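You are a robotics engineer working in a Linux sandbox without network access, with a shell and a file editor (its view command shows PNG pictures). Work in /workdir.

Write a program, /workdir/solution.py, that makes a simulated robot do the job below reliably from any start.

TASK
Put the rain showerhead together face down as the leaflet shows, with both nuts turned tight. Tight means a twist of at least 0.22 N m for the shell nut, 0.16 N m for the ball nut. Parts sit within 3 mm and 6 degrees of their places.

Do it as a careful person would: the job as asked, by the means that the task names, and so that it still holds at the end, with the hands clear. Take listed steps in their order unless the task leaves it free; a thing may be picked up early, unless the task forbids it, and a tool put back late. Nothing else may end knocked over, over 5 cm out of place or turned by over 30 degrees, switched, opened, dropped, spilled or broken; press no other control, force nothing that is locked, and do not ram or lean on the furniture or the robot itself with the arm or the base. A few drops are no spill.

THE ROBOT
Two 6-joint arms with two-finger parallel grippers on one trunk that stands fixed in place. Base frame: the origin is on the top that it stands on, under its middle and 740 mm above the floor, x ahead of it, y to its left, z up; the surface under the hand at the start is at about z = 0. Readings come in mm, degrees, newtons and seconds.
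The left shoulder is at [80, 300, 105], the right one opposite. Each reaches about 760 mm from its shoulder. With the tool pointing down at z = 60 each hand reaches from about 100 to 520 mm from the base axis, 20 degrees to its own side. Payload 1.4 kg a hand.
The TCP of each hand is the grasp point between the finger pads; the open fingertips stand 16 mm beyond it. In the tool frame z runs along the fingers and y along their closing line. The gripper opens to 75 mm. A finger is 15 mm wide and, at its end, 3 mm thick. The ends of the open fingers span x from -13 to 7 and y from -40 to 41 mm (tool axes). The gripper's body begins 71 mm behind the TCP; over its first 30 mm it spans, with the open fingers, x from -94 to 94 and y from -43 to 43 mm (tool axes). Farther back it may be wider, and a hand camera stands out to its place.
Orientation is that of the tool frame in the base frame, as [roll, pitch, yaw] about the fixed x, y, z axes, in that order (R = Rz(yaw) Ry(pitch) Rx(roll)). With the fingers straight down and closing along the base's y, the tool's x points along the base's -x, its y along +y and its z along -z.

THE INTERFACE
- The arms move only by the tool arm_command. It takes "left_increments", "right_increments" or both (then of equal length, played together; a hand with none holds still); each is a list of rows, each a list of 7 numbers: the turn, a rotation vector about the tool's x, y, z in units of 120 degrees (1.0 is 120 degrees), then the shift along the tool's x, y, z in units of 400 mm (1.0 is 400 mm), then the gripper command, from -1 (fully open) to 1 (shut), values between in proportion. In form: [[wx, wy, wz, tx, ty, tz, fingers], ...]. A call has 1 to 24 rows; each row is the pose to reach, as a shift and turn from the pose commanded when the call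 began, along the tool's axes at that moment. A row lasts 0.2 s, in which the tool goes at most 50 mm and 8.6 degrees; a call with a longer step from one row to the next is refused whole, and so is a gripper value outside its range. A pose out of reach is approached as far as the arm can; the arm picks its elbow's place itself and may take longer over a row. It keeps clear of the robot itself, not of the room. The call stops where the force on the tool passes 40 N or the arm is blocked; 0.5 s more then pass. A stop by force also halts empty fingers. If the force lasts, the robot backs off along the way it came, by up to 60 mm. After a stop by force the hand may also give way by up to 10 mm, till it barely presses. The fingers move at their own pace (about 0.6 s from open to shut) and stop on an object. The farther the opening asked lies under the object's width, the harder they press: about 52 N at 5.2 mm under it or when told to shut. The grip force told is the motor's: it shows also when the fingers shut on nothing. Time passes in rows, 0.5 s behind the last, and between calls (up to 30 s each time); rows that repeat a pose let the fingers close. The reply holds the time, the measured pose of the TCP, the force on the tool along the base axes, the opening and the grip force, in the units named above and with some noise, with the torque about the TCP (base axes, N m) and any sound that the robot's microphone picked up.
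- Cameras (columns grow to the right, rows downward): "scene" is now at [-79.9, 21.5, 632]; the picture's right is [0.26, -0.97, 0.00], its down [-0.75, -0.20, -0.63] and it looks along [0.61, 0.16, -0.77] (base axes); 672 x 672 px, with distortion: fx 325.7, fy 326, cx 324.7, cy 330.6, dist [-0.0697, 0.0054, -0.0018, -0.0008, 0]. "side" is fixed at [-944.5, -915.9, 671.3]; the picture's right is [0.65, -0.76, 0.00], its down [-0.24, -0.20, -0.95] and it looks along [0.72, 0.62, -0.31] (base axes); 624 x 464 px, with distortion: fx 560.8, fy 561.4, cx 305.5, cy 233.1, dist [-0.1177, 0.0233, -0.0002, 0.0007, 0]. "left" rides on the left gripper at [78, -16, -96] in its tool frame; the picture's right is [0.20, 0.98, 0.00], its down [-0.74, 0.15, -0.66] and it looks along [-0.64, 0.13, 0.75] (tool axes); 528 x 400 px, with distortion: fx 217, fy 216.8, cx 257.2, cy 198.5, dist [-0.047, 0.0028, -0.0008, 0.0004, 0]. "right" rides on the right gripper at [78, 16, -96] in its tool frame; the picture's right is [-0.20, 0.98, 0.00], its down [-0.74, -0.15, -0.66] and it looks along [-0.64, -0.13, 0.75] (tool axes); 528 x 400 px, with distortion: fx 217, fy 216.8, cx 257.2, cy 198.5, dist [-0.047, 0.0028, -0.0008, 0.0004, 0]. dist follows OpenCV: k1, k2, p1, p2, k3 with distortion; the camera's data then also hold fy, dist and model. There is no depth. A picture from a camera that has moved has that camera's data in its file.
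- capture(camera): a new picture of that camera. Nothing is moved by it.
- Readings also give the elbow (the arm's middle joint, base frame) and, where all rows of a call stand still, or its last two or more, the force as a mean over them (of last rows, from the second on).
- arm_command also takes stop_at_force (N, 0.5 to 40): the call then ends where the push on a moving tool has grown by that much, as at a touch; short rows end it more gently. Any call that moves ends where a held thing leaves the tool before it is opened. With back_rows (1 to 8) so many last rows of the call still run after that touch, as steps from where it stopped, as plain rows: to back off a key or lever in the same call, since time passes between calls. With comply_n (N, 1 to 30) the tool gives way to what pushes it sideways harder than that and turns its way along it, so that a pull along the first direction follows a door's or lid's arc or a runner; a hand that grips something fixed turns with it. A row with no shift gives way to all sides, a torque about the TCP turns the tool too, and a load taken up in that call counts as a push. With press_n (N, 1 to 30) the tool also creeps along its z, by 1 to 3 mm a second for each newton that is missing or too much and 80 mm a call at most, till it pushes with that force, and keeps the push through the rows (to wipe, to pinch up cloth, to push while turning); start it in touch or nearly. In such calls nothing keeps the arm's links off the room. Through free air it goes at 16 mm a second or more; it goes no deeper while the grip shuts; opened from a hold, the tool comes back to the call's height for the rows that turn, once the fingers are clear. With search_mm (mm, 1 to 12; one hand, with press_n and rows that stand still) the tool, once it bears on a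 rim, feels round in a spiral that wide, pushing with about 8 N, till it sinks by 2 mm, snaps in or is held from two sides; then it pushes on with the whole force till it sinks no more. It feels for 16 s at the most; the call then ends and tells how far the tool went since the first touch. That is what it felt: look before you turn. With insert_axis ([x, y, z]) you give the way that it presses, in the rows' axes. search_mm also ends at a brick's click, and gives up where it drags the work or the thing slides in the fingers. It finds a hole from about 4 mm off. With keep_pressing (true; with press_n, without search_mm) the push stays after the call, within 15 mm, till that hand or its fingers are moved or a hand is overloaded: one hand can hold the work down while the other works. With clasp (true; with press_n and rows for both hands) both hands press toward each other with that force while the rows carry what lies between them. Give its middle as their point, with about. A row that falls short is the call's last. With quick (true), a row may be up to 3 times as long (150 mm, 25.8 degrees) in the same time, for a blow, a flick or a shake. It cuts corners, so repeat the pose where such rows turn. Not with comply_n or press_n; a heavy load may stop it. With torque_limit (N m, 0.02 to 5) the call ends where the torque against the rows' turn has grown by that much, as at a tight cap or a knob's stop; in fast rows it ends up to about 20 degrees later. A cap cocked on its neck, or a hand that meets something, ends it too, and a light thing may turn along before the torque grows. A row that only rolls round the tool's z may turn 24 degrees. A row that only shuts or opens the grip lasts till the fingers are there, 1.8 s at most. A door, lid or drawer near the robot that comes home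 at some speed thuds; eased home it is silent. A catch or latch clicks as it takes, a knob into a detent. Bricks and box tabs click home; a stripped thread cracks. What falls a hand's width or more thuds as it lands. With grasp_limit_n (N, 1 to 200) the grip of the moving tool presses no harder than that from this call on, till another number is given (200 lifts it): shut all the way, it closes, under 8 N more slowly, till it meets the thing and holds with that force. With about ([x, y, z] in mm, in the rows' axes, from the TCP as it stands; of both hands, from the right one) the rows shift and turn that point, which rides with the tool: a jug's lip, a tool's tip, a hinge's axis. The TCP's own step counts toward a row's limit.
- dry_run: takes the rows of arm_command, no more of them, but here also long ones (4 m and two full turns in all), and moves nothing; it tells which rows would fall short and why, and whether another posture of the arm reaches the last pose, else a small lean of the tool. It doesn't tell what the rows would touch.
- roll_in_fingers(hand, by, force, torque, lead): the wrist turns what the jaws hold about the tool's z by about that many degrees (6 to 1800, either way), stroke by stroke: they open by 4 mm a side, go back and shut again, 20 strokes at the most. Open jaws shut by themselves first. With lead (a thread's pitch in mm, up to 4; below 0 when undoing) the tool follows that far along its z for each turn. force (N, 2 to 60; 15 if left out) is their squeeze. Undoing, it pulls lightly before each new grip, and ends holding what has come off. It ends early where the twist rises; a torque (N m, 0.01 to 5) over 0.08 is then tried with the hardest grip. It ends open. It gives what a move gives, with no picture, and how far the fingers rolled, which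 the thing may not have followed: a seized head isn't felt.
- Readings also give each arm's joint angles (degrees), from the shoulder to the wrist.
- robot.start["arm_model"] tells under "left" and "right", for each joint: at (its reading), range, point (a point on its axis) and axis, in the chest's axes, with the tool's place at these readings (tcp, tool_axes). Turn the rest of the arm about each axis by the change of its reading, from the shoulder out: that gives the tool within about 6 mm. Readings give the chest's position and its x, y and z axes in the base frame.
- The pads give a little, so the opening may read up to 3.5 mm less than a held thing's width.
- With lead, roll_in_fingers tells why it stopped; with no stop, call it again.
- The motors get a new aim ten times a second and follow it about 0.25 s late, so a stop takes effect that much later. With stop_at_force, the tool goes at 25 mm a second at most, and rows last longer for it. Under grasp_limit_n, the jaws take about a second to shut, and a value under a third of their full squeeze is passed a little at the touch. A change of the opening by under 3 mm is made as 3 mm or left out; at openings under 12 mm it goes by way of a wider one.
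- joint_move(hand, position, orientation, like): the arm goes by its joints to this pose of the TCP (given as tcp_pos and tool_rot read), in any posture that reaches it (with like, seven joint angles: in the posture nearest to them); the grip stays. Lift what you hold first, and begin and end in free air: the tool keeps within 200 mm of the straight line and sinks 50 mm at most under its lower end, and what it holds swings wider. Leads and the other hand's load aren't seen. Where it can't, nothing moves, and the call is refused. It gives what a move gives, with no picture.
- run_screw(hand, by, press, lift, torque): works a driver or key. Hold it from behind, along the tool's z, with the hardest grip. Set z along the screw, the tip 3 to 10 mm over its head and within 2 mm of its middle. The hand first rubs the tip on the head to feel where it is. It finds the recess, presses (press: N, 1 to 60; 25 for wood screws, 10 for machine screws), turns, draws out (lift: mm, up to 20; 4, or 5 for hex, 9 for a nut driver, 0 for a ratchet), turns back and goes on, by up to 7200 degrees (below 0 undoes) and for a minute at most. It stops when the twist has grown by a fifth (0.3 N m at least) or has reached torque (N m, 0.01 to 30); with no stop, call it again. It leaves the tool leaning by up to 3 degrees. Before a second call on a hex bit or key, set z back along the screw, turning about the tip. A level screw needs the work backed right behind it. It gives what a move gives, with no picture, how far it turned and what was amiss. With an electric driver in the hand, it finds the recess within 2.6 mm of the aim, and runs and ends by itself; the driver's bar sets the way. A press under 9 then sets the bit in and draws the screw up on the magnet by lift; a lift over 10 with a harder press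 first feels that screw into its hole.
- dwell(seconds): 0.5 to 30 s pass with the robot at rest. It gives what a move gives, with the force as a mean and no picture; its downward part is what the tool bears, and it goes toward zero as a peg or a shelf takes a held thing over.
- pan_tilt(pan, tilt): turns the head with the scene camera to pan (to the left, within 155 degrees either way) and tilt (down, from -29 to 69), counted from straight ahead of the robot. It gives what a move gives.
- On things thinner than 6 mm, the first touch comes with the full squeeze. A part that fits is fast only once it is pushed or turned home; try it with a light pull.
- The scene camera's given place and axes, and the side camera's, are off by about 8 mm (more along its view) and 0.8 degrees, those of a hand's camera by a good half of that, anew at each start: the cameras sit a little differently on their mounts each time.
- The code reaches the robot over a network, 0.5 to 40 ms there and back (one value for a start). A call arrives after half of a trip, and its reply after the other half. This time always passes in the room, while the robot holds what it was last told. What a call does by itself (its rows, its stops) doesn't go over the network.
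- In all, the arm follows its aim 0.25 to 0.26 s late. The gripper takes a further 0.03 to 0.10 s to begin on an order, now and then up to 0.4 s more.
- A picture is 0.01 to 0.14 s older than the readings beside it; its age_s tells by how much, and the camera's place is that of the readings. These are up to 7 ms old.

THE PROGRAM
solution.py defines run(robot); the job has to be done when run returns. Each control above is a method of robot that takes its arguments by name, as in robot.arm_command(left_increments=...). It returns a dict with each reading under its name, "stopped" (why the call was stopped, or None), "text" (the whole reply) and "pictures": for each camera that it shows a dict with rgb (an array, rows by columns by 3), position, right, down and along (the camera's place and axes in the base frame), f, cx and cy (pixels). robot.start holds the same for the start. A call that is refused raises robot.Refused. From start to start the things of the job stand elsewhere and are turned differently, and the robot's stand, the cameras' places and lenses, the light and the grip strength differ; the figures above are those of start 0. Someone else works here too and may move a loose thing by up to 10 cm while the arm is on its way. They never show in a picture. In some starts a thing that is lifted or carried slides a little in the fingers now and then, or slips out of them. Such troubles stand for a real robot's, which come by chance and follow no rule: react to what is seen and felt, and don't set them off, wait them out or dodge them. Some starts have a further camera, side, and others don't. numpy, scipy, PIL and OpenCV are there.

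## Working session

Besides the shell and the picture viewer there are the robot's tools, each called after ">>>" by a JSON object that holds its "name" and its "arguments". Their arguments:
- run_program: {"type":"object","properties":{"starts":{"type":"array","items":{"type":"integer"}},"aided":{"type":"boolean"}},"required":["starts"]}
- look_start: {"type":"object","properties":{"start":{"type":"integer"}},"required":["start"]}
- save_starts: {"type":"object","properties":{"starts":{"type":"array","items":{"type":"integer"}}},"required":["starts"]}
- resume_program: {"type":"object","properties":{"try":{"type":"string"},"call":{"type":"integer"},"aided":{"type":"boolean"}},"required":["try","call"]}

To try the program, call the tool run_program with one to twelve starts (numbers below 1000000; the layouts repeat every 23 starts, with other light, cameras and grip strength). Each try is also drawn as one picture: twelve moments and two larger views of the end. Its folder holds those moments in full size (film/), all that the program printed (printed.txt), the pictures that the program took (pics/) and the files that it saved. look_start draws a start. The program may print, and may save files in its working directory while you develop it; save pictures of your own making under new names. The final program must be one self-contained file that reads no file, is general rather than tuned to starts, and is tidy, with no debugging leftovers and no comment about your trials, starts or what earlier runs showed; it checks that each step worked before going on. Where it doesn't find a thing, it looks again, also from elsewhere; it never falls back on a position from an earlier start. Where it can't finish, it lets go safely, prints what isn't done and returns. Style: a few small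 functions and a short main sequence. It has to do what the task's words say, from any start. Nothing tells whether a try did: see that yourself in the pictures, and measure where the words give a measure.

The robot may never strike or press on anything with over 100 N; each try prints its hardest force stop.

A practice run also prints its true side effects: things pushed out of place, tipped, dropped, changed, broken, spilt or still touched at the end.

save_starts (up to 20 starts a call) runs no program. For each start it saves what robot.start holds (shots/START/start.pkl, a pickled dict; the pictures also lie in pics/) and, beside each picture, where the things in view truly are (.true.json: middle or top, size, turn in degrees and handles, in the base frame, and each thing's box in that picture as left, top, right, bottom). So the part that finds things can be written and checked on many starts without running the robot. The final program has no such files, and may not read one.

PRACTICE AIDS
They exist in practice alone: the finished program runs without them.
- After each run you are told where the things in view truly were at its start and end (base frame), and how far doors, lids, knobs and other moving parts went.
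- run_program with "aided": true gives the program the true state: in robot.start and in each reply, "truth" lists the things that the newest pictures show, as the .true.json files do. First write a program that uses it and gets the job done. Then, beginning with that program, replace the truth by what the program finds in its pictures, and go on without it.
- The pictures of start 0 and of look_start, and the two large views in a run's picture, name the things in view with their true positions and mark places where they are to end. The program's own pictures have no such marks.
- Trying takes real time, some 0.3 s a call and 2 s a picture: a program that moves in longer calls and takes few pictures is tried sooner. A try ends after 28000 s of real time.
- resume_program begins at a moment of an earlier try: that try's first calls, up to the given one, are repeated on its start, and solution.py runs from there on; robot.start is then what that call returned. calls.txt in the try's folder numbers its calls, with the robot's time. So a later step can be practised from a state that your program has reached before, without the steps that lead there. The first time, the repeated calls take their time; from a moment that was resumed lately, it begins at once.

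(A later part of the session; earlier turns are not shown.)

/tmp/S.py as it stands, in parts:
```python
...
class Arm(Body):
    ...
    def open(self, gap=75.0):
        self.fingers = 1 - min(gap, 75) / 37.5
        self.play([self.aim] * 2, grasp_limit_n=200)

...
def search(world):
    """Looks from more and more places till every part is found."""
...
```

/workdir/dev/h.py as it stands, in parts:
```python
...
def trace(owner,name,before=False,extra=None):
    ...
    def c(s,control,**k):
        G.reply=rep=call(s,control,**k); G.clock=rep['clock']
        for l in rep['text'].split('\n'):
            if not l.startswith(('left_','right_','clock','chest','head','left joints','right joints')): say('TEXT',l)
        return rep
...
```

```bash
cd /workdir && cat > dev/dips.py <<'E'
import sys,re,glob,numpy as np
A=[];M=[]
for d in sum([glob.glob(f'/workdir/runs/{a}_start*') for a in sys.argv[1:]],[]):
    cur=[]
    for l in open(d+'/trace.txt'):
        m=re.search(r' dip ([LR]) \[([^\]]*)\] \[[^\]]*\] = (\S+)',l)
        if m: p=np.array(m[2].split(),float); cur.append((float(m[3]),np.hypot(p[0]-60,p[1]-(300 if m[1]=='L' else -300)),int(l.split()[0])))
        elif ' shut ' in l and cur:
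            A.append(cur[0][:2])
            if len(cur)>1: M.append((d[14:],cur[0][2],int(cur[0][1]),[c[0] for c in cur]))
            cur=[]
A=np.array(A)
for a,b in ((0,200),(200,300),(300,380),(380,450),(450,520),(520,800)):
    v=A[(A[:,1]>a)&(A[:,1]<=b),0]; print(a,b,len(v),np.percentile(v,[1,10,50,90,99]).round(1))
print(len(M)); print(*[(m[2],m[3]) for m in M[:60]])
E
python dev/dips.py 044 045 046; cat dev/mv.py; python dev/mv.py 046_start38 566 573
```

```text
0 200 39 [-1.4 -0.6  0.3  1.1  1.4]
200 300 130 [-1.4 -0.6  0.4  1.3  1.7]
300 380 374 [-1.9 -0.9  0.4  1.6  2.6]
380 450 77 [-2.4 -1.3  0.9  2.   2.7]
450 520 58 [-2.5 -1.1  1.2  4.7  6.3]
520 800 42 [-3.5 -1.4  0.8  4.5  6.6]
72
(486, [4.27, 4.19, 0.45]) (477, [2.37, 1.39]) (316, [1.82, -0.0]) (557, [5.75, -0.27]) (543, [7.15, 4.63, 1.01]) (417, [2.04, 0.86]) (351, [2.6, -0.91]) (497, [3.32, 3.12, 3.13]) (319, [2.07, -0.06]) (451, [1.97, 0.73]) (501, [2.74, -0.8]) (522, [5.11, 1.88, 2.31]) (476, [2.43, 0.25]) (443, [2.52, 0.34]) (504, [3.21, -2.86]) (401, [1.95, 1.18]) (407, [2.68, -1.46]) (508, [2.15, 1.42]) (379, [1.81, 0.82]) (500, [4.5, 3.23, 3.23]) (500, [6.48, -0.5]) (342, [1.91, -0.76]) (342, [2.72, -0.02]) (337, [1.98, 0.18]) (617, [4.48, 1.82, 1.28]) (319, [2.1, -0.49]) (494, [6.07, 5.87, 1.19]) (382, [2.46, -1.06]) (356, [1.91, 0.51]) (409, [2.88, 0.26]) (554, [3.05, 0.92]) (427, [2.49, 1.32]) (495, [3.6, 2.7, 1.79]) (343, [2.11, -0.9]) (493, [5.17, 3.25, 0.14]) (367, [1.84, 0.7]) (381, [1.84, 1.05]) (554, [4.43, 4.23, 0.5]) (649, [2.96, -2.93]) (340, [2.77, 0.02]) (344, [1.84, 0.37]) (496, [5.94, 4.16, 2.97]) (528, [2.15, 2.56, -1.83]) (487, [3.49, -5.93]) (485, [4.06, 2.79, -0.08]) (387, [1.95, -0.21]) (551, [3.64, 3.54, 0.59]) (536, [3.02, 2.81, 2.29]) (348, [1.99, -0.46]) (348, [2.09, 0.73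]) (414, [1.92, -0.06]) (311, [2.0, 0.26]) (404, [2.2, 0.12]) (612, [1.85, 2.16, 2.19]) (509, [2.35, 2.47, 2.57]) (341, [1.88, -1.09]) (444, [2.35, 2.35, 0.65]) (502, [2.37, 1.06]) (584, [5.84, 5.77, 4.68]) (509, [2.87, 1.05])
"moves between calls a and b"
import sys; sys.path.insert(0,'/workdir/dev')
from h import *
from rec import load
a,b=map(int,sys.argv[2:4])
for e in load('/workdir/runs/'+sys.argv[1].replace('_','_start')):
    if a<=e['n']<=b:
        d=e['data']
        if e['name']=='move' and d['hand'][0] in (sys.argv[4:] or 'lr'): print(e['n'],d['hand'][0],'goal',d['path'][-1],'moved',d['q']-d['q0'],'lead',d['aim']-d['path'][-1],'err',d['q']-d['path'][-1],'' if d['free'] else 'contact')
        if e['name']=='arm_command' and 'g' in sys.argv[4:]:
            h=[k for k in d['args'] if 'incr' in k][0][:-11]; r=d['reply']; print(e['n'],h,len(d['args'][h+'_increments']),'f',round(d['args'][h+'_increments'][-1][6],2),r[h+'_finger_gap'],r[h+'_gripper_force'],r['stopped'])Traceback (most recent call last):
  File "/workdir/dev/mv.py", line 6, in <module>
    for e in load('/workdir/runs/'+sys.argv[1].replace('_','_start')):
             ~~~~^^^^^^^^^^^^^^^^^^^^^^^^^^^^^^^^^^^^^^^^^^^^^^^^^^^^
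  File "/workdir/dev/rec.py", line 25, in load
    with open(run+'/calls.pkl','rb') as f:
         ~~~~^^^^^^^^^^^^^^^^^^^^^^^
FileNotFoundError: [Errno 2] No such file or directory: '/workdir/runs/046_startstart38/calls.pkl'
```

```bash
cd /workdir && for s in 046_start{22,37,39,3,17,21} 045_start11; do echo "== $s"; grep -m1 -A24 ">take_hold flow_limiter" runs/$s/trace.txt | grep "dip\|load\|shut\|look . fllimi" | head -8| sed 's/  */ /g' | cut -c1-100; done
```

```text
== 046_start22
 752 1014 look R fllimi:0.95/1
 754 1016 look R fllimi:0.69/3
 756 1019 dip R [ 487.3 -337.1 21.7] [ 2.9 0. 16. ] = -1.34 [1] [-0.9 -1. -0.2] [-3. -0.1 1.1] 
 757 1022 shut R 15 = None [1] 16.80 14.40
 759 1023 load 0.91/2/20 [-1.3 0.2 0.3 -0.1 0.9 -0. ]
 763 1032 load 0.88/0/21 [ 0.3 0.2 -0.1 0.2 -0.2 -0.1]
 766 1034 load 0.77/1/21 [-0. 0. 0.1 -0.2 0.6 0.1]
 770 1038 dip R [220.6 0.3 95. ] [ 5.2 0.4 19.8] 9 = -2.90 [1] [-3.1 0.4 -0.3] [-3. -5.7 3. ] flow l
== 046_start37
 682 926 look R fllimi:0.91/0
 684 928 look R fllimi:0.81/1
 687 932 dip R [404.3 -52.1 21.9] [ 2.9 0. 16. ] = -2.65 [1] [-2.4 -0.8 -0.3] [-2.2 -2.5 1.9] 
== 046_start39
 631 849 look R fllimi:0.73/0
 633 851 look R fllimi:0.60/14
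 636 855 dip R [ 379.4 -130.7 16.4] [ 1.2 0. 16. ] = 1.84 [1] [ 1.8 0.7 -0.1] [-1.4 -1.3 2.7] 
 637 856 dip R [ 379.4 -130.7 16.4] [ 1.2 0. 16. ] = 1.14 [1] [ 1.1 0.6 -0.2] [-2.4 -2. 2.3] 
 638 859 shut R 15 = None [1] 16.80 13.60
 640 860 load 0.90/2/25 [ 0.2 -0.7 -0.1 0. 0.9 -0. ]
 643 868 load 0.54/7/24 [-1.3 -0.4 1.7 0.2 1.2 0.2]
 646 869 load 0.76/3/27 [-0.3 -0.1 0.3 0.4 -0.5 0. ]
== 046_start3
 646 881 look R fllimi:0.78/1
 650 885 look R fllimi:0.66/0
 651 887 dip R [ 531.5 -153.7 22.4] [ 1.2 0. 16. ] = 5.17 [1] [5.3 0.2 0.8] [-6. -1.3 0. ] 
 652 888 dip R [ 531.5 -153.7 22.4] [ 1.2 0. 16. ] = 3.25 [1] [ 3.4 -0.9 0.7] [-3. -1.1 1.1] 
 653 890 dip R [ 531.5 -153.7 22.4] [ 1.2 0. 16. ] = 0.14 [1] [ 0.2 -1.2 0.6] [-4.7 -1.1 1.1] 
 654 892 shut R 15 = None [1] 17.00 13.00
 656 894 load 0.56/2/19 [-0. 0.3 -0.4 1.5 2.2 -0. ]
 660 904 load 0.66/2/19 [-0.4 0.1 0.1 -0.7 1.2 -0.1]
== 046_start17
 574 803 look R fllimi:0.93/1
 576 804 look R fllimi:0.95/1
 577 806 dip R [ 426.8 -290.1 22.8] [ 1.2 0. 16. ] = -0.34 [1] [-0.3 -0.3 1.3] [-3.4 -0.5 0.2] 
 578 808 shut R 15 = None [1] 16.80 13.70
 580 810 load 0.93/1/20 [ 0.7 0.1 -0.3 -1.2 -0.3 0.1]
 583 818 load 0.83/4/21 [-0.3 0. 0.4 0.3 1.8 0.1]
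 586 820 load 0.93/2/20 [-0.4 -0. 0.3 0.3 0.8 -0.2]
 591 825 dip R [227.5 0.6 97.5] [ 1.1 -0.1 22.1] 9 = -4.61 [1] [-4.6 -0.1 -0.1] [-3.3 -4. 0.7] flow 
== 046_start21
 684 916 look L fllimi:0.78/0
 686 918 look L fllimi:0.63/1
 688 921 dip L [41.6 94.2 22.1] [ 1.2 0. 16. ] = -0.48 [1] [-0.5 -0.3 0.5] [-0.7 3.3 0.4] 
 689 923 shut L 15 = None [1] 16.80 13.00
 691 924 load 0.77/1/24 [ 0.2 -0.1 0.5 -1.3 -1. -0. ]
 695 934 load 0.79/5/21 [0. 0.1 0.1 1.5 1.4 0. ]
 698 936 load 0.75/2/21 [-0.3 0.1 0.1 0.6 0.1 -0.1]
 707 946 dip L [229.6 10.9 97.6] [ 2.7 -0.2 21.8] 9 = -4.57 [1] [-4.6 0.5 0.1] [-2.8 3.6 2. ] flow l
== 045_start11
 600 810 look R fllimi:0.82/1
 602 812 look R fllimi:0.59/8
 612 824 dip R [ 546.6 -158.9 18.5] [ 2.1 0. 16. ] = -1.47 [1] [-1.4 -0.5 -0.5] [-8.5 -2.5 1.9] 
 613 827 shut R 15 = None [1] 17.00 9.20
 615 828 load 0.74/1/22 [-0.4 -0.5 -0.2 0.5 -1.2 0.1]
 619 838 load 0.52/6/22 [-1.5 -0.3 1.7 -0.4 0.6 0.1]
 622 840 load 0.56/2/24 [-0.5 -0.2 0.2 -0.4 0.4 0.4]
```

```bash
cd /workdir && python dev/see.py 046_start39 631:flow 633:flow 640:flow 643:flow n=4 size=380 pad=2 && cp m1.png m2.png && python dev/see.py 045_start11 600:flow 602:flow 615:flow 619:flow n=4 size=380 pad=2 && python -c "
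import cv2,numpy as np
cv2.imwrite('m1.png',np.vstack([cv2.imread('m2.png'),cv2.imread('m1.png')]))"; dev/T 046_39 628 634
```

```text
 628 846 travel L [249.3 316.6 140. ] [1] [-0.4 -1. 1.4]
 629 848 travel R [373.4 -132.1 54.9] [1] [-1.7 -1.7 -2.6]
 631 849 look R instra:0.63/1
 631 849 look R fllimi:0.73/0
 633 851 look R #fllimi:0.46/6
 633 851 look R fllimi:0.60/14
```

View /workdir/m1.png

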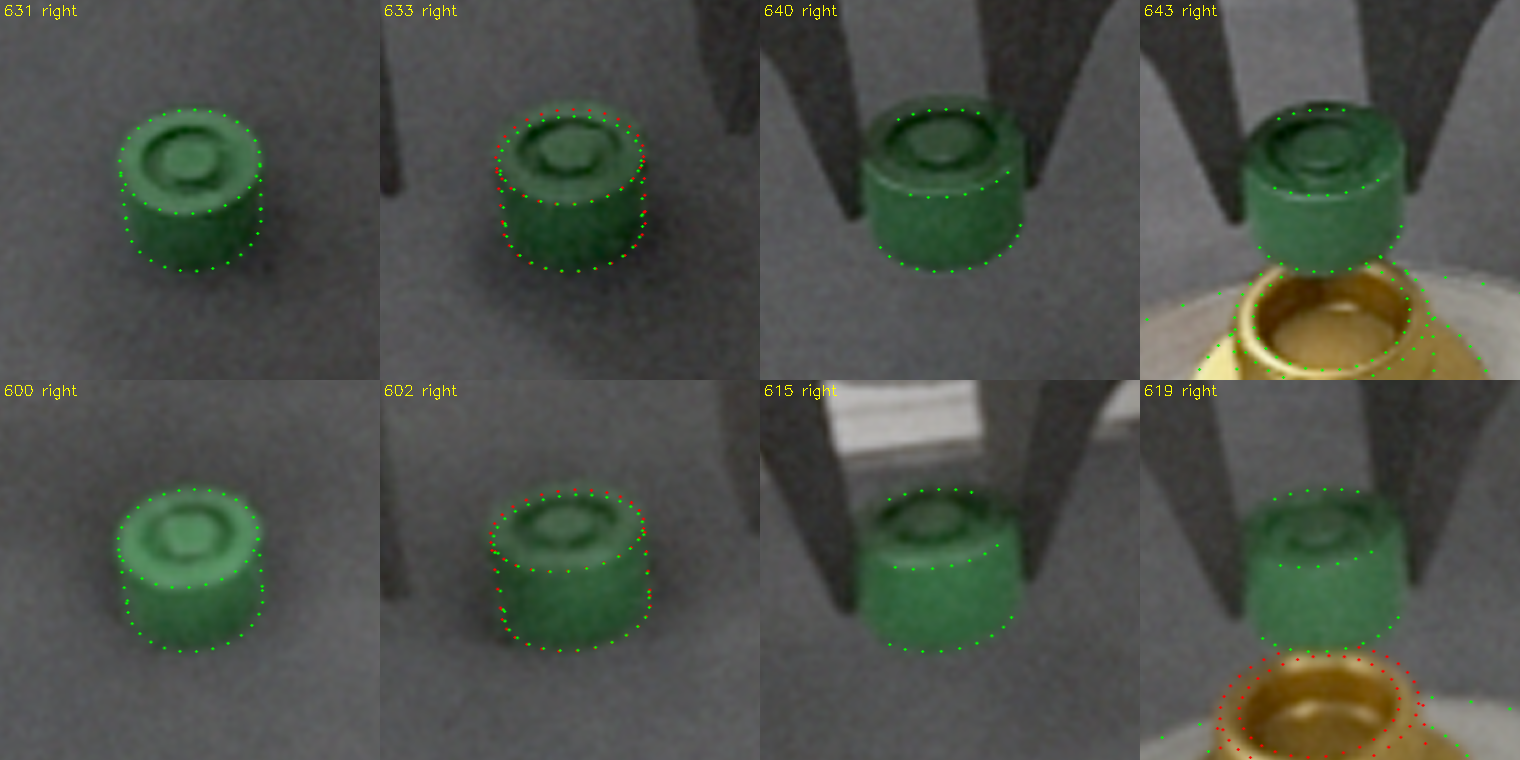

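```bash
cd /workdir && wc -l src/*.py && ls
```

```text
  146 src/a_geometry.py
  202 src/b_shapes.py
  131 src/c_vision.py
  179 src/d_world.py
  299 src/e_arm.py
  173 src/f_survey.py
  278 src/g_handling.py
  422 src/h_assembly.py
 1830 total
bak
dev
dumps
lay.py
m1.png
m2.png
pics
runs
shots
solution.py
src
start0
```

```bash
cd /workdir && cat src/a_*.py src/b_*.py
```

```text
"""Puts the rain showerhead together, face down, in the leaflet's order."""
from collections import namedtuple
from contextlib import suppress
from itertools import product
from types import SimpleNamespace

import cv2
import numpy as np
from scipy import ndimage
from scipy.linalg import block_diag
from scipy.spatial import ConvexHull
from scipy.spatial.transform import Rotation

# ---------------------------------------------------------------- geometry
# Lengths are in mm, angles in degrees, poses are 4 x 4 matrices.

UP = np.array([0.0, 0.0, 1.0])


def pose(position=(0, 0, 0), rotation=np.eye(3)):
    T = np.eye(4)
    T[:3, :3], T[:3, 3] = rotation, position
    return T


def turn(vector):
    return cv2.Rodrigues(np.radians(np.asarray(vector, float)))[0]


def turn_vector(rotation):
    return Rotation.from_matrix(rotation).as_rotvec(degrees=True)


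def inverse(T):
    return pose(-T[:3, :3].T @ T[:3, 3], T[:3, :3].T)


def apply(T, points):
    return np.asarray(points, float) @ T[:3, :3].T + T[:3, 3]


def upright(position, yaw=0.0):
    return pose(position, turn([0, 0, yaw]))


def raised(T, height):
    return pose([0, 0, height]) @ T


def nudged(T, change):
    """T shifted by change[:3] and turned by change[3:], both in its own axes."""
    return T @ pose(change[:3], turn(change[3:]))


def difference(A, B):
    """The change that nudges A onto B."""
    D = inverse(A) @ B
    return np.r_[D[:3, 3], turn_vector(D[:3, :3])]


def tilt(T):
    return np.degrees(np.arccos(np.clip(T[2, 2], -1, 1)))


def bearing(vector):
    return np.degrees(np.arctan2(vector[1], vector[0]))


def heading(angle):
    return np.array([np.cos(np.radians(angle)), np.sin(np.radians(angle)), 0.0])


def wrap(angle, period=360.0):
    return (angle + period / 2) % period - period / 2


def norm(v):
    return np.linalg.norm(v, axis=-1)


def unit(v):
    return v / np.maximum(norm(v), 1e-9)[..., None]


# -------------------------------------------------------------- kinematics
# Joints: swing, shoulder, elbow, wrist pitch, wrist yaw, roll. Poses count from the arm's foot.

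BASES = {"left": np.array([60.0, 300.0, 0.0]), "right": np.array([60.0, -300.0, 0.0])}
SHOULDER = np.array([20.0, 0.0, 105.0])
UPPER_ARM = np.array([0.0, 0.0, 264.0])
FOREARM = np.array([-60.0, 0.0, 245.0])
WRIST = np.array([0.0, 0.0, 74.0])
HAND = np.array([44.0, 0.0, 166.3])
JOINT_LOW = np.array([-145.0, -85.0, 3.0, -87.5, -86.0, -117.5])
JOINT_HIGH = np.array([145.0, 115.0, 172.0, 87.5, 86.0, 117.5])


def chain(q):
    """The shoulder, elbow, two wrist points and TCP, and the tool's rotation."""
    swing = turn([0, 0, q[0]])
    points = [swing @ SHOULDER]
    for link, pitch in zip((UPPER_ARM, FOREARM, WRIST), np.cumsum(q[1:4])):
        R = swing @ turn([0, pitch, 0])
        points.append(points[-1] + R @ link)
    R = R @ turn([q[4], 0, 0]) @ turn([0, 0, q[5]])
    return np.array(points + [points[-1] + R @ HAND]), R


def forward(q):
    points, R = chain(q)
    return pose(points[-1], R)


def joints_for(T):
    """Joint angles for a tool pose; beyond reach the elbow comes out under its limit."""
    centre = T[:3, 3] - T[:3, :3] @ HAND
    swing = bearing(centre)
    M = turn([0, 0, -swing]) @ T[:3, :3]
    pitch = np.degrees(np.arctan2(M[0, 2], M[2, 2])) % 360
    yaw = -np.degrees(np.arcsin(np.clip(M[1, 2], -1, 1)))
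    roll = np.degrees(np.arctan2(M[1, 0], M[1, 1]))
    x, _, z = turn([0, 0, -swing]) @ centre - turn([0, pitch, 0]) @ WRIST - SHOULDER
    a, b = norm(UPPER_ARM), norm(FOREARM)
    bend = np.arccos(np.clip((x * x + z * z - a * a - b * b) / (2 * a * b), -1, 1))
    shoulder = np.degrees(np.arctan2(x, z) - np.arctan2(b * np.sin(bend), a + b * np.cos(bend)))
    elbow = np.degrees(bend - np.arctan2(FOREARM[0], FOREARM[2]))
    return np.array([swing, shoulder, elbow, pitch - shoulder - elbow, yaw, roll])


def spare_travel(q):
    return min((q - JOINT_LOW).min(), (JOINT_HIGH - q).min())


def gravity_torques(q):
    """About what the arm's weight puts on each joint, in N m."""
    points, R = chain(np.r_[0, q[1:]])
    centres = np.vstack([(points[:3] + points[1:4]) / 2, points[3] + R @ [10, 0, 70]])
    weights = np.array([0.0128, 0.0098, 0.0059, 0.0088])
    x, y = (centres[3] - points[3])[:2] * weights[3]
    pitching = [weights[k:] @ (centres[k:, 0] - points[k, 0]) for k in range(3)]
    return np.array([0, *pitching, -y * np.cos(np.radians(q[1:4].sum())), R[:, 2] @ [-y, x, 0]])


def pointing(position, facing, lean=0.0):
    """A tool pose with the fingers down, leaning forward along the bearing that its camera faces."""
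    return pose(position, turn([0, 0, facing]) @ turn([0, 180 - lean, 0]))
from a_geometry import *

# ------------------------------------------------------------------ shapes
# A mark is a short piece of something visible: its point, its direction and its look.

EDGE, BRIGHT_LINE, DARK_LINE = 0, 1, 2


def circle(radius, z, look=EDGE, centre=(0, 0, 0), span=360):
    count = int(min(radius * span / 180 + 10, 60))
    a = np.radians((np.arange(count) + 0.5) / count * span - span / 2)
    points = np.c_[radius * np.cos(a), radius * np.sin(a), z + 0 * a] + centre
    return np.c_[points, -np.sin(a), np.cos(a), 0 * a, look + 0 * a]


def stroke(start, end, count, look=EDGE):
    start, end = np.array([start, end], float)
    points = start + np.outer((np.arange(count) + 0.5) / count, end - start)
    return np.c_[points, np.tile([*unit(end - start), look], (count, 1))]


def dot(radius, angle, z):
    point = heading(angle) * radius + UP * z
    return np.vstack([stroke(point - axis, point + axis, 1, DARK_LINE) for axis in np.eye(3)[:2]])


def mirrored(*marks):
    return np.vstack([np.vstack(marks) * [1, side, 1, 1, side, 1, 1] for side in (1, -1)])


def sixfold(*marks):
    m = np.vstack(marks)
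    turns = [turn([0, 0, 60 * k]) for k in range(6)]
    return np.vstack([np.c_[m[:, :3] @ R, m[:, 3:6] @ R, m[:, 6]] for R in turns])


class Block:
    """A convex solid."""

    def __init__(self, corners):
        self.corners = np.array(corners, float)
        self.planes = np.unique(ConvexHull(self.corners).equations.round(4), axis=0)

    def hides(self, points, eye, margin=2.0):
        near, far = (p @ self.planes[:, :3].T + self.planes[:, 3] - margin for p in (points, eye))
        crossing = near / (near - far + 1e-9)
        enters = np.where(near > far, crossing, 0).max(1, initial=0)
        return enters < np.where(near > far, 1, crossing).min(1, initial=1)


class Balls:
    """A solid made of balls (x, y, z, radius)."""

    def __init__(self, balls):
        self.balls = balls

    def hides(self, points, eye):
        balls = self.balls[norm(self.balls[:, :3] - eye) > 190]
        centres, rays = balls[:, :3] - eye, unit(points - eye)
        along = np.clip(rays @ centres.T, 0, norm(points - eye)[:, None])
        return np.any(norm(along[..., None] * rays[:, None] - centres) < balls[:, 3], axis=1)


class Shape:
    """A turned part, from its profile of (radius, height), with the origin under its middle."""

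    def __init__(self, profile, colour=None, marks=None, extra=(), slab=None, period=0):
        self.profile = np.array(profile, float)
        self.colour, self.slab, self.period = colour, slab, period
        corners = [circle(r, z) for r, z in profile if r > 0]
        self.marks = np.vstack([*(marks or corners), *extra])
        self.radius = max(norm(self.marks[:, :2]).max(), self.profile[:, 0].max())
        self.height = self.profile[:, 1].max()
        self.tiers = [(self.radius, min(self.height, 13)), *[(r, z) for r, z in profile if z > 13]]
        self.middle = UP * self.height / 2
        self.extent = np.hypot(self.radius, self.height / 2)
        section = np.zeros((320, 320), np.uint8)
        cv2.fillPoly(section, [np.int32(self.profile * 4 + [0, 4])], 1)
        self.section = cv2.erode(section, np.ones((3, 3))) > 0
        steps = np.diff(self.profile, axis=0)
        self.walls = np.array([[*(start + step * (k + 0.5) / count), *unit(step[::-1] * [1, -1])]
                               for start, step in zip(self.profile, steps)
                               for count in [int(norm(step) / 3.14) + 1] for k in range(count)])
        self.points = self.surface()

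    def hides(self, points, eye):
        hidden = self.slab.hides(points, eye, -0.3) if self.slab else np.zeros(len(points), bool)
        rays = unit(eye - points)
        along = np.sum((self.middle - points) * rays, axis=1)
        half = np.sqrt(np.maximum(self.extent ** 2 + along ** 2 - norm(self.middle - points) ** 2, 0))
        near = (half > 0) & (along + half > 0)
        steps = np.linspace(np.maximum(along - half, 0.7), along + half, int(self.extent * 0.6) + 12).T[near]
        x, y, z = np.moveaxis(points[near, None] + steps[..., None] * rays[near, None], 2, 0)
        cells = np.clip([z * 4 + 4.5, np.sqrt(x * x + y * y) * 4 + 0.5], 0, 319).astype(int)
        hidden[near] |= self.section[tuple(cells)].any(1)
        return hidden

    def outline(self, eye):
        """The marks, and the lines along which the outer walls turn away from the eye."""
        r, z, out, up = self.walls[self.walls[:, 2] > 0.1].T
        cosine = (out * r + up * (z - eye[2])) / (out * norm(eye[:2]) + 1e-9)
        marks = [self.marks]
        for side in (1, -1):
            a = np.arctan2(eye[1], eye[0]) + side * np.arccos(np.clip(cosine, -1, 1))
            points = np.c_[r * np.cos(a), r * np.sin(a), z]
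            along = unit(np.cross(np.c_[out * np.cos(a), out * np.sin(a), up], points - eye))
            marks.append(np.c_[points, along, EDGE + 0 * a][np.abs(cosine) < 1])
        return np.vstack(marks)

    def surface(self):
        points = np.vstack([circle(r, z)[::3, :3] for r, z in self.walls[:, :2]])
        if self.slab:
            top = self.slab.corners[self.slab.corners[:, 2] > 0]
            points = np.vstack([points[::3], top * [0.5, 0.5, 1], top * [0.85, 0.85, 1]])
        return points[::len(points) // 120 + 1]


def ring(inner, outer, bottom, top, colour):
    return Shape([(inner, bottom), (outer, bottom), (outer, top), (inner, top)], colour)


def face_plate(covered=False):
    rows = [(35, 11), (46, 17), (56, 7), (56, 20), (65, 10), (65, 21)]
    sector = sixfold(mirrored(*[dot(r, angle, 3.3) for r, angle in rows]), dot(46, 0, 3.3), dot(65, 0, 3.3),
                     stroke(heading(30) * 30 + UP * 8.6, heading(30) * 68 + UP * 8.6, 6, BRIGHT_LINE))
    face = [sector, circle(73.7, 12.9, BRIGHT_LINE), circle(26.3, 8.9, BRIGHT_LINE), circle(13, 3.3), circle(13, 46.1)]
    profile = [(0, 0), (75, 0), (75, 13), (72, 13), (72, 3), (13, 3), (13, 76), (10, 76), (10, 70), (0, 70)]
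    return Shape(profile, marks=[circle(12.5, 75.6), circle(10.1, 75.5)], extra=face * (not covered), period=60 * (not covered))


def nozzle_pad():
    """The origin is under the boss and x points to the plate's rim."""
    inner, outer = np.array([-19.8, 13.4, 0]), np.array([13, 32.5, 0])
    marks = [circle(3.8, 19.5)]
    for z in (0.8, 8.4):
        arc = circle(70, z, centre=(-47.7, 0, 0), span=54)[::2]
        marks += [arc, mirrored(stroke(inner + UP * z, outer + UP * z, 9),
                                stroke(inner + UP * z, inner * [1, 0, 0] + UP * z, 3))]
    plan = np.vstack([arc[:, :3] * [1, 1, 0], inner, outer, inner * [1, -1, 0], outer * [1, -1, 0]])
    slab = Block(np.vstack([plan + UP * 0.8, plan + UP * 8.4]))
    return Shape([(3, 8), (6.2, 8), (6.2, 18), (3.8, 19.5)], "blue", marks, slab=slab, period=360)


def spreader_disc():
    holes = sixfold(circle(7.9, 4.3, centre=(48, 0, 0)))
    profile = [(13.5, 1.4), (69.0, 1.4), (69.0, 4.0), (19.8, 4.0), (19.8, 14.1), (13.5, 14.1)]
    return Shape(profile, "white", extra=[holes], period=60)


def back_shell():
    dome = [(21 + 54 * k, 23.4 - (23.4 - 5.0) * k ** 2.6) for k in np.linspace(1, 0, 19)]
    profile = [(72, 0), (75, 0), *dome, (21, 34.3), (13.3, 34.3), (13.3, 20)]
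    return Shape(profile, marks=[circle(75.1, 5.0), circle(21, 23.4), circle(21, 34.3), circle(13.3, 34.3)])


def ball_joint():
    ball = [(12.3 * np.sin(a), 8.3 - 12.3 * np.cos(a)) for a in np.radians(np.arange(48, 141, 13))]
    profile = [(0, 0), *ball, (8, 20.6), (10.2, 20.6), (10.2, 38), (7.0, 38.6), (7.0, 30), (0, 30)]
    return Shape(profile, marks=[circle(10.2, 20.6), circle(9.7, 38.6), circle(7.0, 38.6)])


def ball_nut():
    profile = [(14, 0), (17.4, 0), (17.4, 31), (11.0, 31.8), (11.0, 29), (14, 29)]
    return Shape(profile, marks=[circle(17.4, -0.2), circle(17.3, 30.9), circle(11.0, 31.8)])


SHAPES = {
    "face plate": face_plate(),
    "jet ring": ring(13.6, 23.9, 0.4, 8.3, "black"),
    "nozzle pad": nozzle_pad(),
    "spreader disc": spreader_disc(),
    "stem seal": ring(13.5, 18.9, 0.7, 7.6, "red"),
    "back shell": back_shell(),
    "shell nut": ring(13.4, 20.9, 0.5, 10.3, "brass"),
    "flow limiter": ring(0, 8.9, 0.5, 11.2, "green"),
    "ball seat": ring(9.4, 12.8, 0.3, 9.2, "yellow"),
    "ball joint": ball_joint(),
    "ball nut": ball_nut(),
    "inlet strainer": Shape([(0, 0.6), (6.3, 0.6), (6.3, 7.9), (9.5, 7.9), (9.5, 15.3), (6.0, 15.3), (0, 15.3)], "orange"),
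}
# The plate's ribs hide what lies lower between them, and its inner rim drowns the edges next to it.
RIBS = Shape([(13, 0), (72, 0), (72, 9), (28, 9), (28, 16), (24.2, 14.5), (24.2, 9), (13, 9)])

# The gripper in the tool frame; a finger's y counts from its inner face.
FINGER = np.array([(x, y, z) for z, back, front, thick in
                   [(16, -5, 6, 3), (6, -16, 6, 4), (-42, -55, 7, 20), (-64, -94, 7, 22)]
                   for x in (back, front) for y in (0, thick)])
FINGERS = {side: Block(FINGER * [1, side, 1]) for side in (1, -1)}
FINGER_EDGES = np.vstack([stroke((5.7, 3.5, 12.3), (6.1, 7.6, -12), 10), stroke((6.1, 7.6, -12), (6.4, 14.9, -30), 8),
                          stroke((-16.5, 0.6, 6), (-33.6, 0.6, -20), 10), stroke((5.7, 1.3, 15.6), (5.7, 2.3, 15.6), 3)])
PALM = Block([(x, y, z) for x in (-85, -5) for y in (-45, 45) for z in (-55, -90)])
TIP = np.array([0.0, 0.0, 16.0])


def gripper_balls(gap, camera_side):
    """Balls (x, y, z, radius) that cover the fingers, the palm, the wrist and the camera."""
    finger = [(0, 2, 11, 5), (-4, 3, 0, 9), (-3, 5, -16, 10), (-20, 5, -16, 10), (-6, 9, -35, 14),
              (-35, 2, -21, 3), (-43, 2, -31, 3), (-52, 2, -42, 3),
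              (-32, 9, -35, 14), (-6, 10, -55, 15), (-32, 10, -55, 15), (-58, 10, -55, 15), (-82, 10, -66, 15)]
    fingers = [(x, side * (y + gap / 2), z, r) for x, y, z, r in finger for side in (1, -1)]
    return np.array(fingers + [(-44, 0, -100, 45), (-44, 0, -160, 45), (15, 0, -120, 15), (45, 0, -115, 18),
                               (87, 16 * camera_side, -106, 23)])
```

```bash
cd /workdir && cat src/c_*.py
```

```text
from b_shapes import *

# ---------------------------------------------------------------- pictures

HUES = {"red": (3, 11), "orange": (21, 10), "brass": (37, 12), "yellow": (44, 12),
        "green": (122, 35), "blue": (203, 25)}


def sample(image, pixels, how=cv2.INTER_LINEAR):
    flat = np.float32(pixels).reshape(len(pixels), -1, 2)
    values = cv2.remap(image, flat, None, how, borderMode=cv2.BORDER_REPLICATE)
    return values.reshape(pixels.shape[:-1] + image.shape[2:])


def ramp(value, low, high):
    return np.clip((value - low) / (high - low), 0, 1)


class Picture:
    """A camera picture with the grey of the table made neutral, and its edge directions."""

    def __init__(self, data):
        self.focal = np.array([data["f"], data.get("fy", data["f"])])
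        self.centre = np.array([data["cx"], data["cy"]])
        self.lens = np.array(data.get("dist", [0.0] * 5), float)
        rgb = np.float32(data["rgb"])
        self.size = np.array(rgb.shape[1::-1])
        some = cv2.resize(rgb, (48, 48), interpolation=cv2.INTER_AREA).reshape(-1, 3) + 1
        dark = some[some.sum(1) <= np.median(some.sum(1))]
        self.rgb = rgb / np.median(dark / dark.mean(1, keepdims=True), axis=0)
        self.level = np.median(dark.max(1))
        self.soft = cv2.GaussianBlur(self.rgb, (0, 0), 0.8)
        dx, dy = (cv2.Sobel(self.soft, -1, *order, scale=1 / 8) for order in ((1, 0), (0, 1)))
        tensor = [cv2.transform(product, np.full((1, 3), 1 / 3)) for product in (dx * dx, dy * dy, dx * dy)]
        xx, yy, xy = (cv2.GaussianBlur(t, (0, 0), 0.7) for t in tensor)
        self.grain = max(np.sqrt(np.percentile((xx + yy)[::4, ::4], 35)), 0.3)
        self.slope = np.sqrt(xx + yy)
        self.directions = np.dstack([xx - yy, 2 * xy]) / (xx + yy + (3 * self.grain) ** 2)[..., None]

    def project(self, points):
        x, y = np.clip(points[:, :2] / np.maximum(points[:, 2:], 1), -1.8, 1.8).T
        k1, k2, p1, p2, k3 = self.lens
        s = x * x + y * y
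        radial = 1 + s * (k1 + s * (k2 + s * k3)) + 2 * (p1 * y + p2 * x)
        return np.c_[x * radial + p2 * s, y * radial + p1 * s] * self.focal + self.centre

    def ray(self, pixel):
        flat = ((pixel - self.centre) / self.focal).reshape(1, 1, 2)
        return unit(np.r_[cv2.undistortPoints(flat, np.eye(3), self.lens).ravel(), 1])

    def shows(self, points, border=4):
        pixels = self.project(points)
        return (points[:, 2] > 20) & np.all((pixels > border) & (pixels < self.size - border), axis=1)

    def marks(self, T, marks):
        """Where marks appear, and the direction across them."""
        pixels = self.project(apply(T, marks[:, :3]))
        along = unit(self.project(apply(T, marks[:, :3] + 0.1 * marks[:, 3:6])) - pixels)
        return pixels, along[:, ::-1] * [1, -1]

    def likeness(self, colour, pixels):
        """From 0 to 1: how well the picture has this colour at rows of pixels."""
        hue, saturation, value = cv2.split(cv2.cvtColor(sample(self.soft, pixels), cv2.COLOR_RGB2HSV))
        if colour == "white":
            return ramp(value / self.level, 1.6, 2.3) * ramp(saturation, 0.4, 0.25)
        if colour == "black":
            return ramp(value / self.level, 1.8, 1.3) * ramp(saturation, 0.45, 0.3)
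        middle, width = HUES[colour]
        return ramp(np.abs(wrap(hue - middle)), 1.5 * width, 0.7 * width) * ramp(saturation, 0.15, 0.3)

    def offsets(self, pixels, across, looks, reach):
        """For each mark: how far across it the best match lies, and how clear that is."""
        steps = np.arange(-6.5, 6.6, 0.5)
        line = pixels[:, None] + steps[:, None] * across[:, None]
        beside = (across[:, ::-1] * [1, -1])[:, None] * 0.8
        strip = sum(sample(self.rgb, line + k * beside, cv2.INTER_CUBIC) for k in (-1, 0, 1)) / 3
        slope = norm(ndimage.gaussian_filter1d(strip, 1.3, axis=1, order=1)) * 2 / np.sqrt(3)
        grey = strip.mean(2)
        ridge = ndimage.gaussian_filter1d(grey, 1.6, axis=1) - ndimage.gaussian_filter1d(grey, 3.5, axis=1)
        response = np.choose(looks.astype(int)[:, None], [slope, ridge, -ridge])[:, 3:-3]
        before, here, after = response[:, :-2], response[:, 1:-1], response[:, 2:]
        peaks = np.maximum(here, 0) * (here >= before) * (here > after)
        best = np.arange(len(pixels)), (peaks * np.exp(-(steps[4:-4] / reach) ** 2)).argmax(1)
        between = (after - before)[best] / np.maximum((2 * here - before - after)[best], 1e-6) / 4
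        clarity = peaks[best] ** 2 / (peaks[best] ** 2 + (4 * self.grain) ** 2)
        return steps[4:-4][best[1]] + np.clip(between, -0.25, 0.25), clarity

    def agreement(self, T, marks):
        """The share of the marks that the picture shows where T has them."""
        offsets, clarity = self.offsets(*self.marks(T, marks), marks[:, 6], 1.5)
        return np.mean(clarity * (np.abs(offsets) < 0.8))

    def slide(self, T, marks, spread, colour=None, surface=()):
        """T moved across the picture, within its spread, to where the marks match best; and their score."""
        middle = marks[:, :3].mean(0, keepdims=True)
        centre = apply(T, middle)
        pixel = self.project(centre)[0]
        moves = np.array([self.project(apply(nudged(T, d), middle))[0] - pixel for d in np.eye(6)])
        spread = moves.T @ spread @ moves + np.eye(2)
        wide, high = np.minimum(3.5 * np.sqrt(np.diag(spread)), 45).astype(int)
        shifts = np.mgrid[-wide:wide + 1, -high:high + 1].reshape(2, -1).T
        distance = np.sum(shifts @ np.linalg.inv(spread) * shifts, axis=1)
        keep = (distance < 13) & ((shifts.sum(1) % 2 == 0) | (len(shifts) < 600))
        shifts, distance = shifts[keep], distance[keep]
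        lines = marks[marks[:, 6] != DARK_LINE]
        pixels, across = self.marks(T, lines[::len(lines) // 120 + 1] if len(lines) else marks)
        x, y = across.T
        found = sample(self.directions, pixels[:, None] + shifts)
        score = np.einsum("msk,mk->s", found, np.c_[x * x - y * y, 2 * x * y]) / len(pixels)
        if colour and len(surface):
            score += 0.6 * (self.likeness(colour, self.project(apply(T, surface))[:, None] + shifts).mean(0) - 1)
        best = np.argmax(score - 0.012 * distance)
        return pose(self.ray(pixel + shifts[best]) * norm(centre) - centre[0]) @ T, score[best]

    def refine(self, T, marks, expected, spread):
        """Fits T to the marks' matches. Gives it with what they tell of it, and the share that agrees."""
        prior = np.linalg.inv(spread + np.diag([0.3] * 3 + [0.1] * 3))
        for reach in (3.0, 2.5, 2.0, 1.5, 1.5, None):
            pixels, across = self.marks(T, marks)
            offsets, clarity = self.offsets(pixels, across, marks[:, 6], reach or 1.5)
            shifted = [self.project(apply(T, marks[:, :3] + axis)) - pixels for axis in np.eye(3) * 0.1]
            pull = np.einsum("amk,mk->ma", shifted, across) * 10
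            slopes = np.c_[pull, np.radians(np.cross(marks[:, :3], pull))]
            weights = clarity / (1 + (offsets / (0.33 * (reach or 1.5))) ** 2)
            weighted = slopes.T * weights / (0.3 ** 2 * (1 + weights.sum() / 20))
            information, tug = weighted @ slopes, weighted @ offsets
            if reach:
                T = nudged(T, np.linalg.solve(information + prior, tug + prior @ difference(T, expected)))
        change = difference(expected, T)
        return SimpleNamespace(T=T, information=information, tug=tug, marks=marks, surprise=change @ prior @ change,
                               agreement=np.mean(clarity * (np.abs(offsets) < 0.8)))
```

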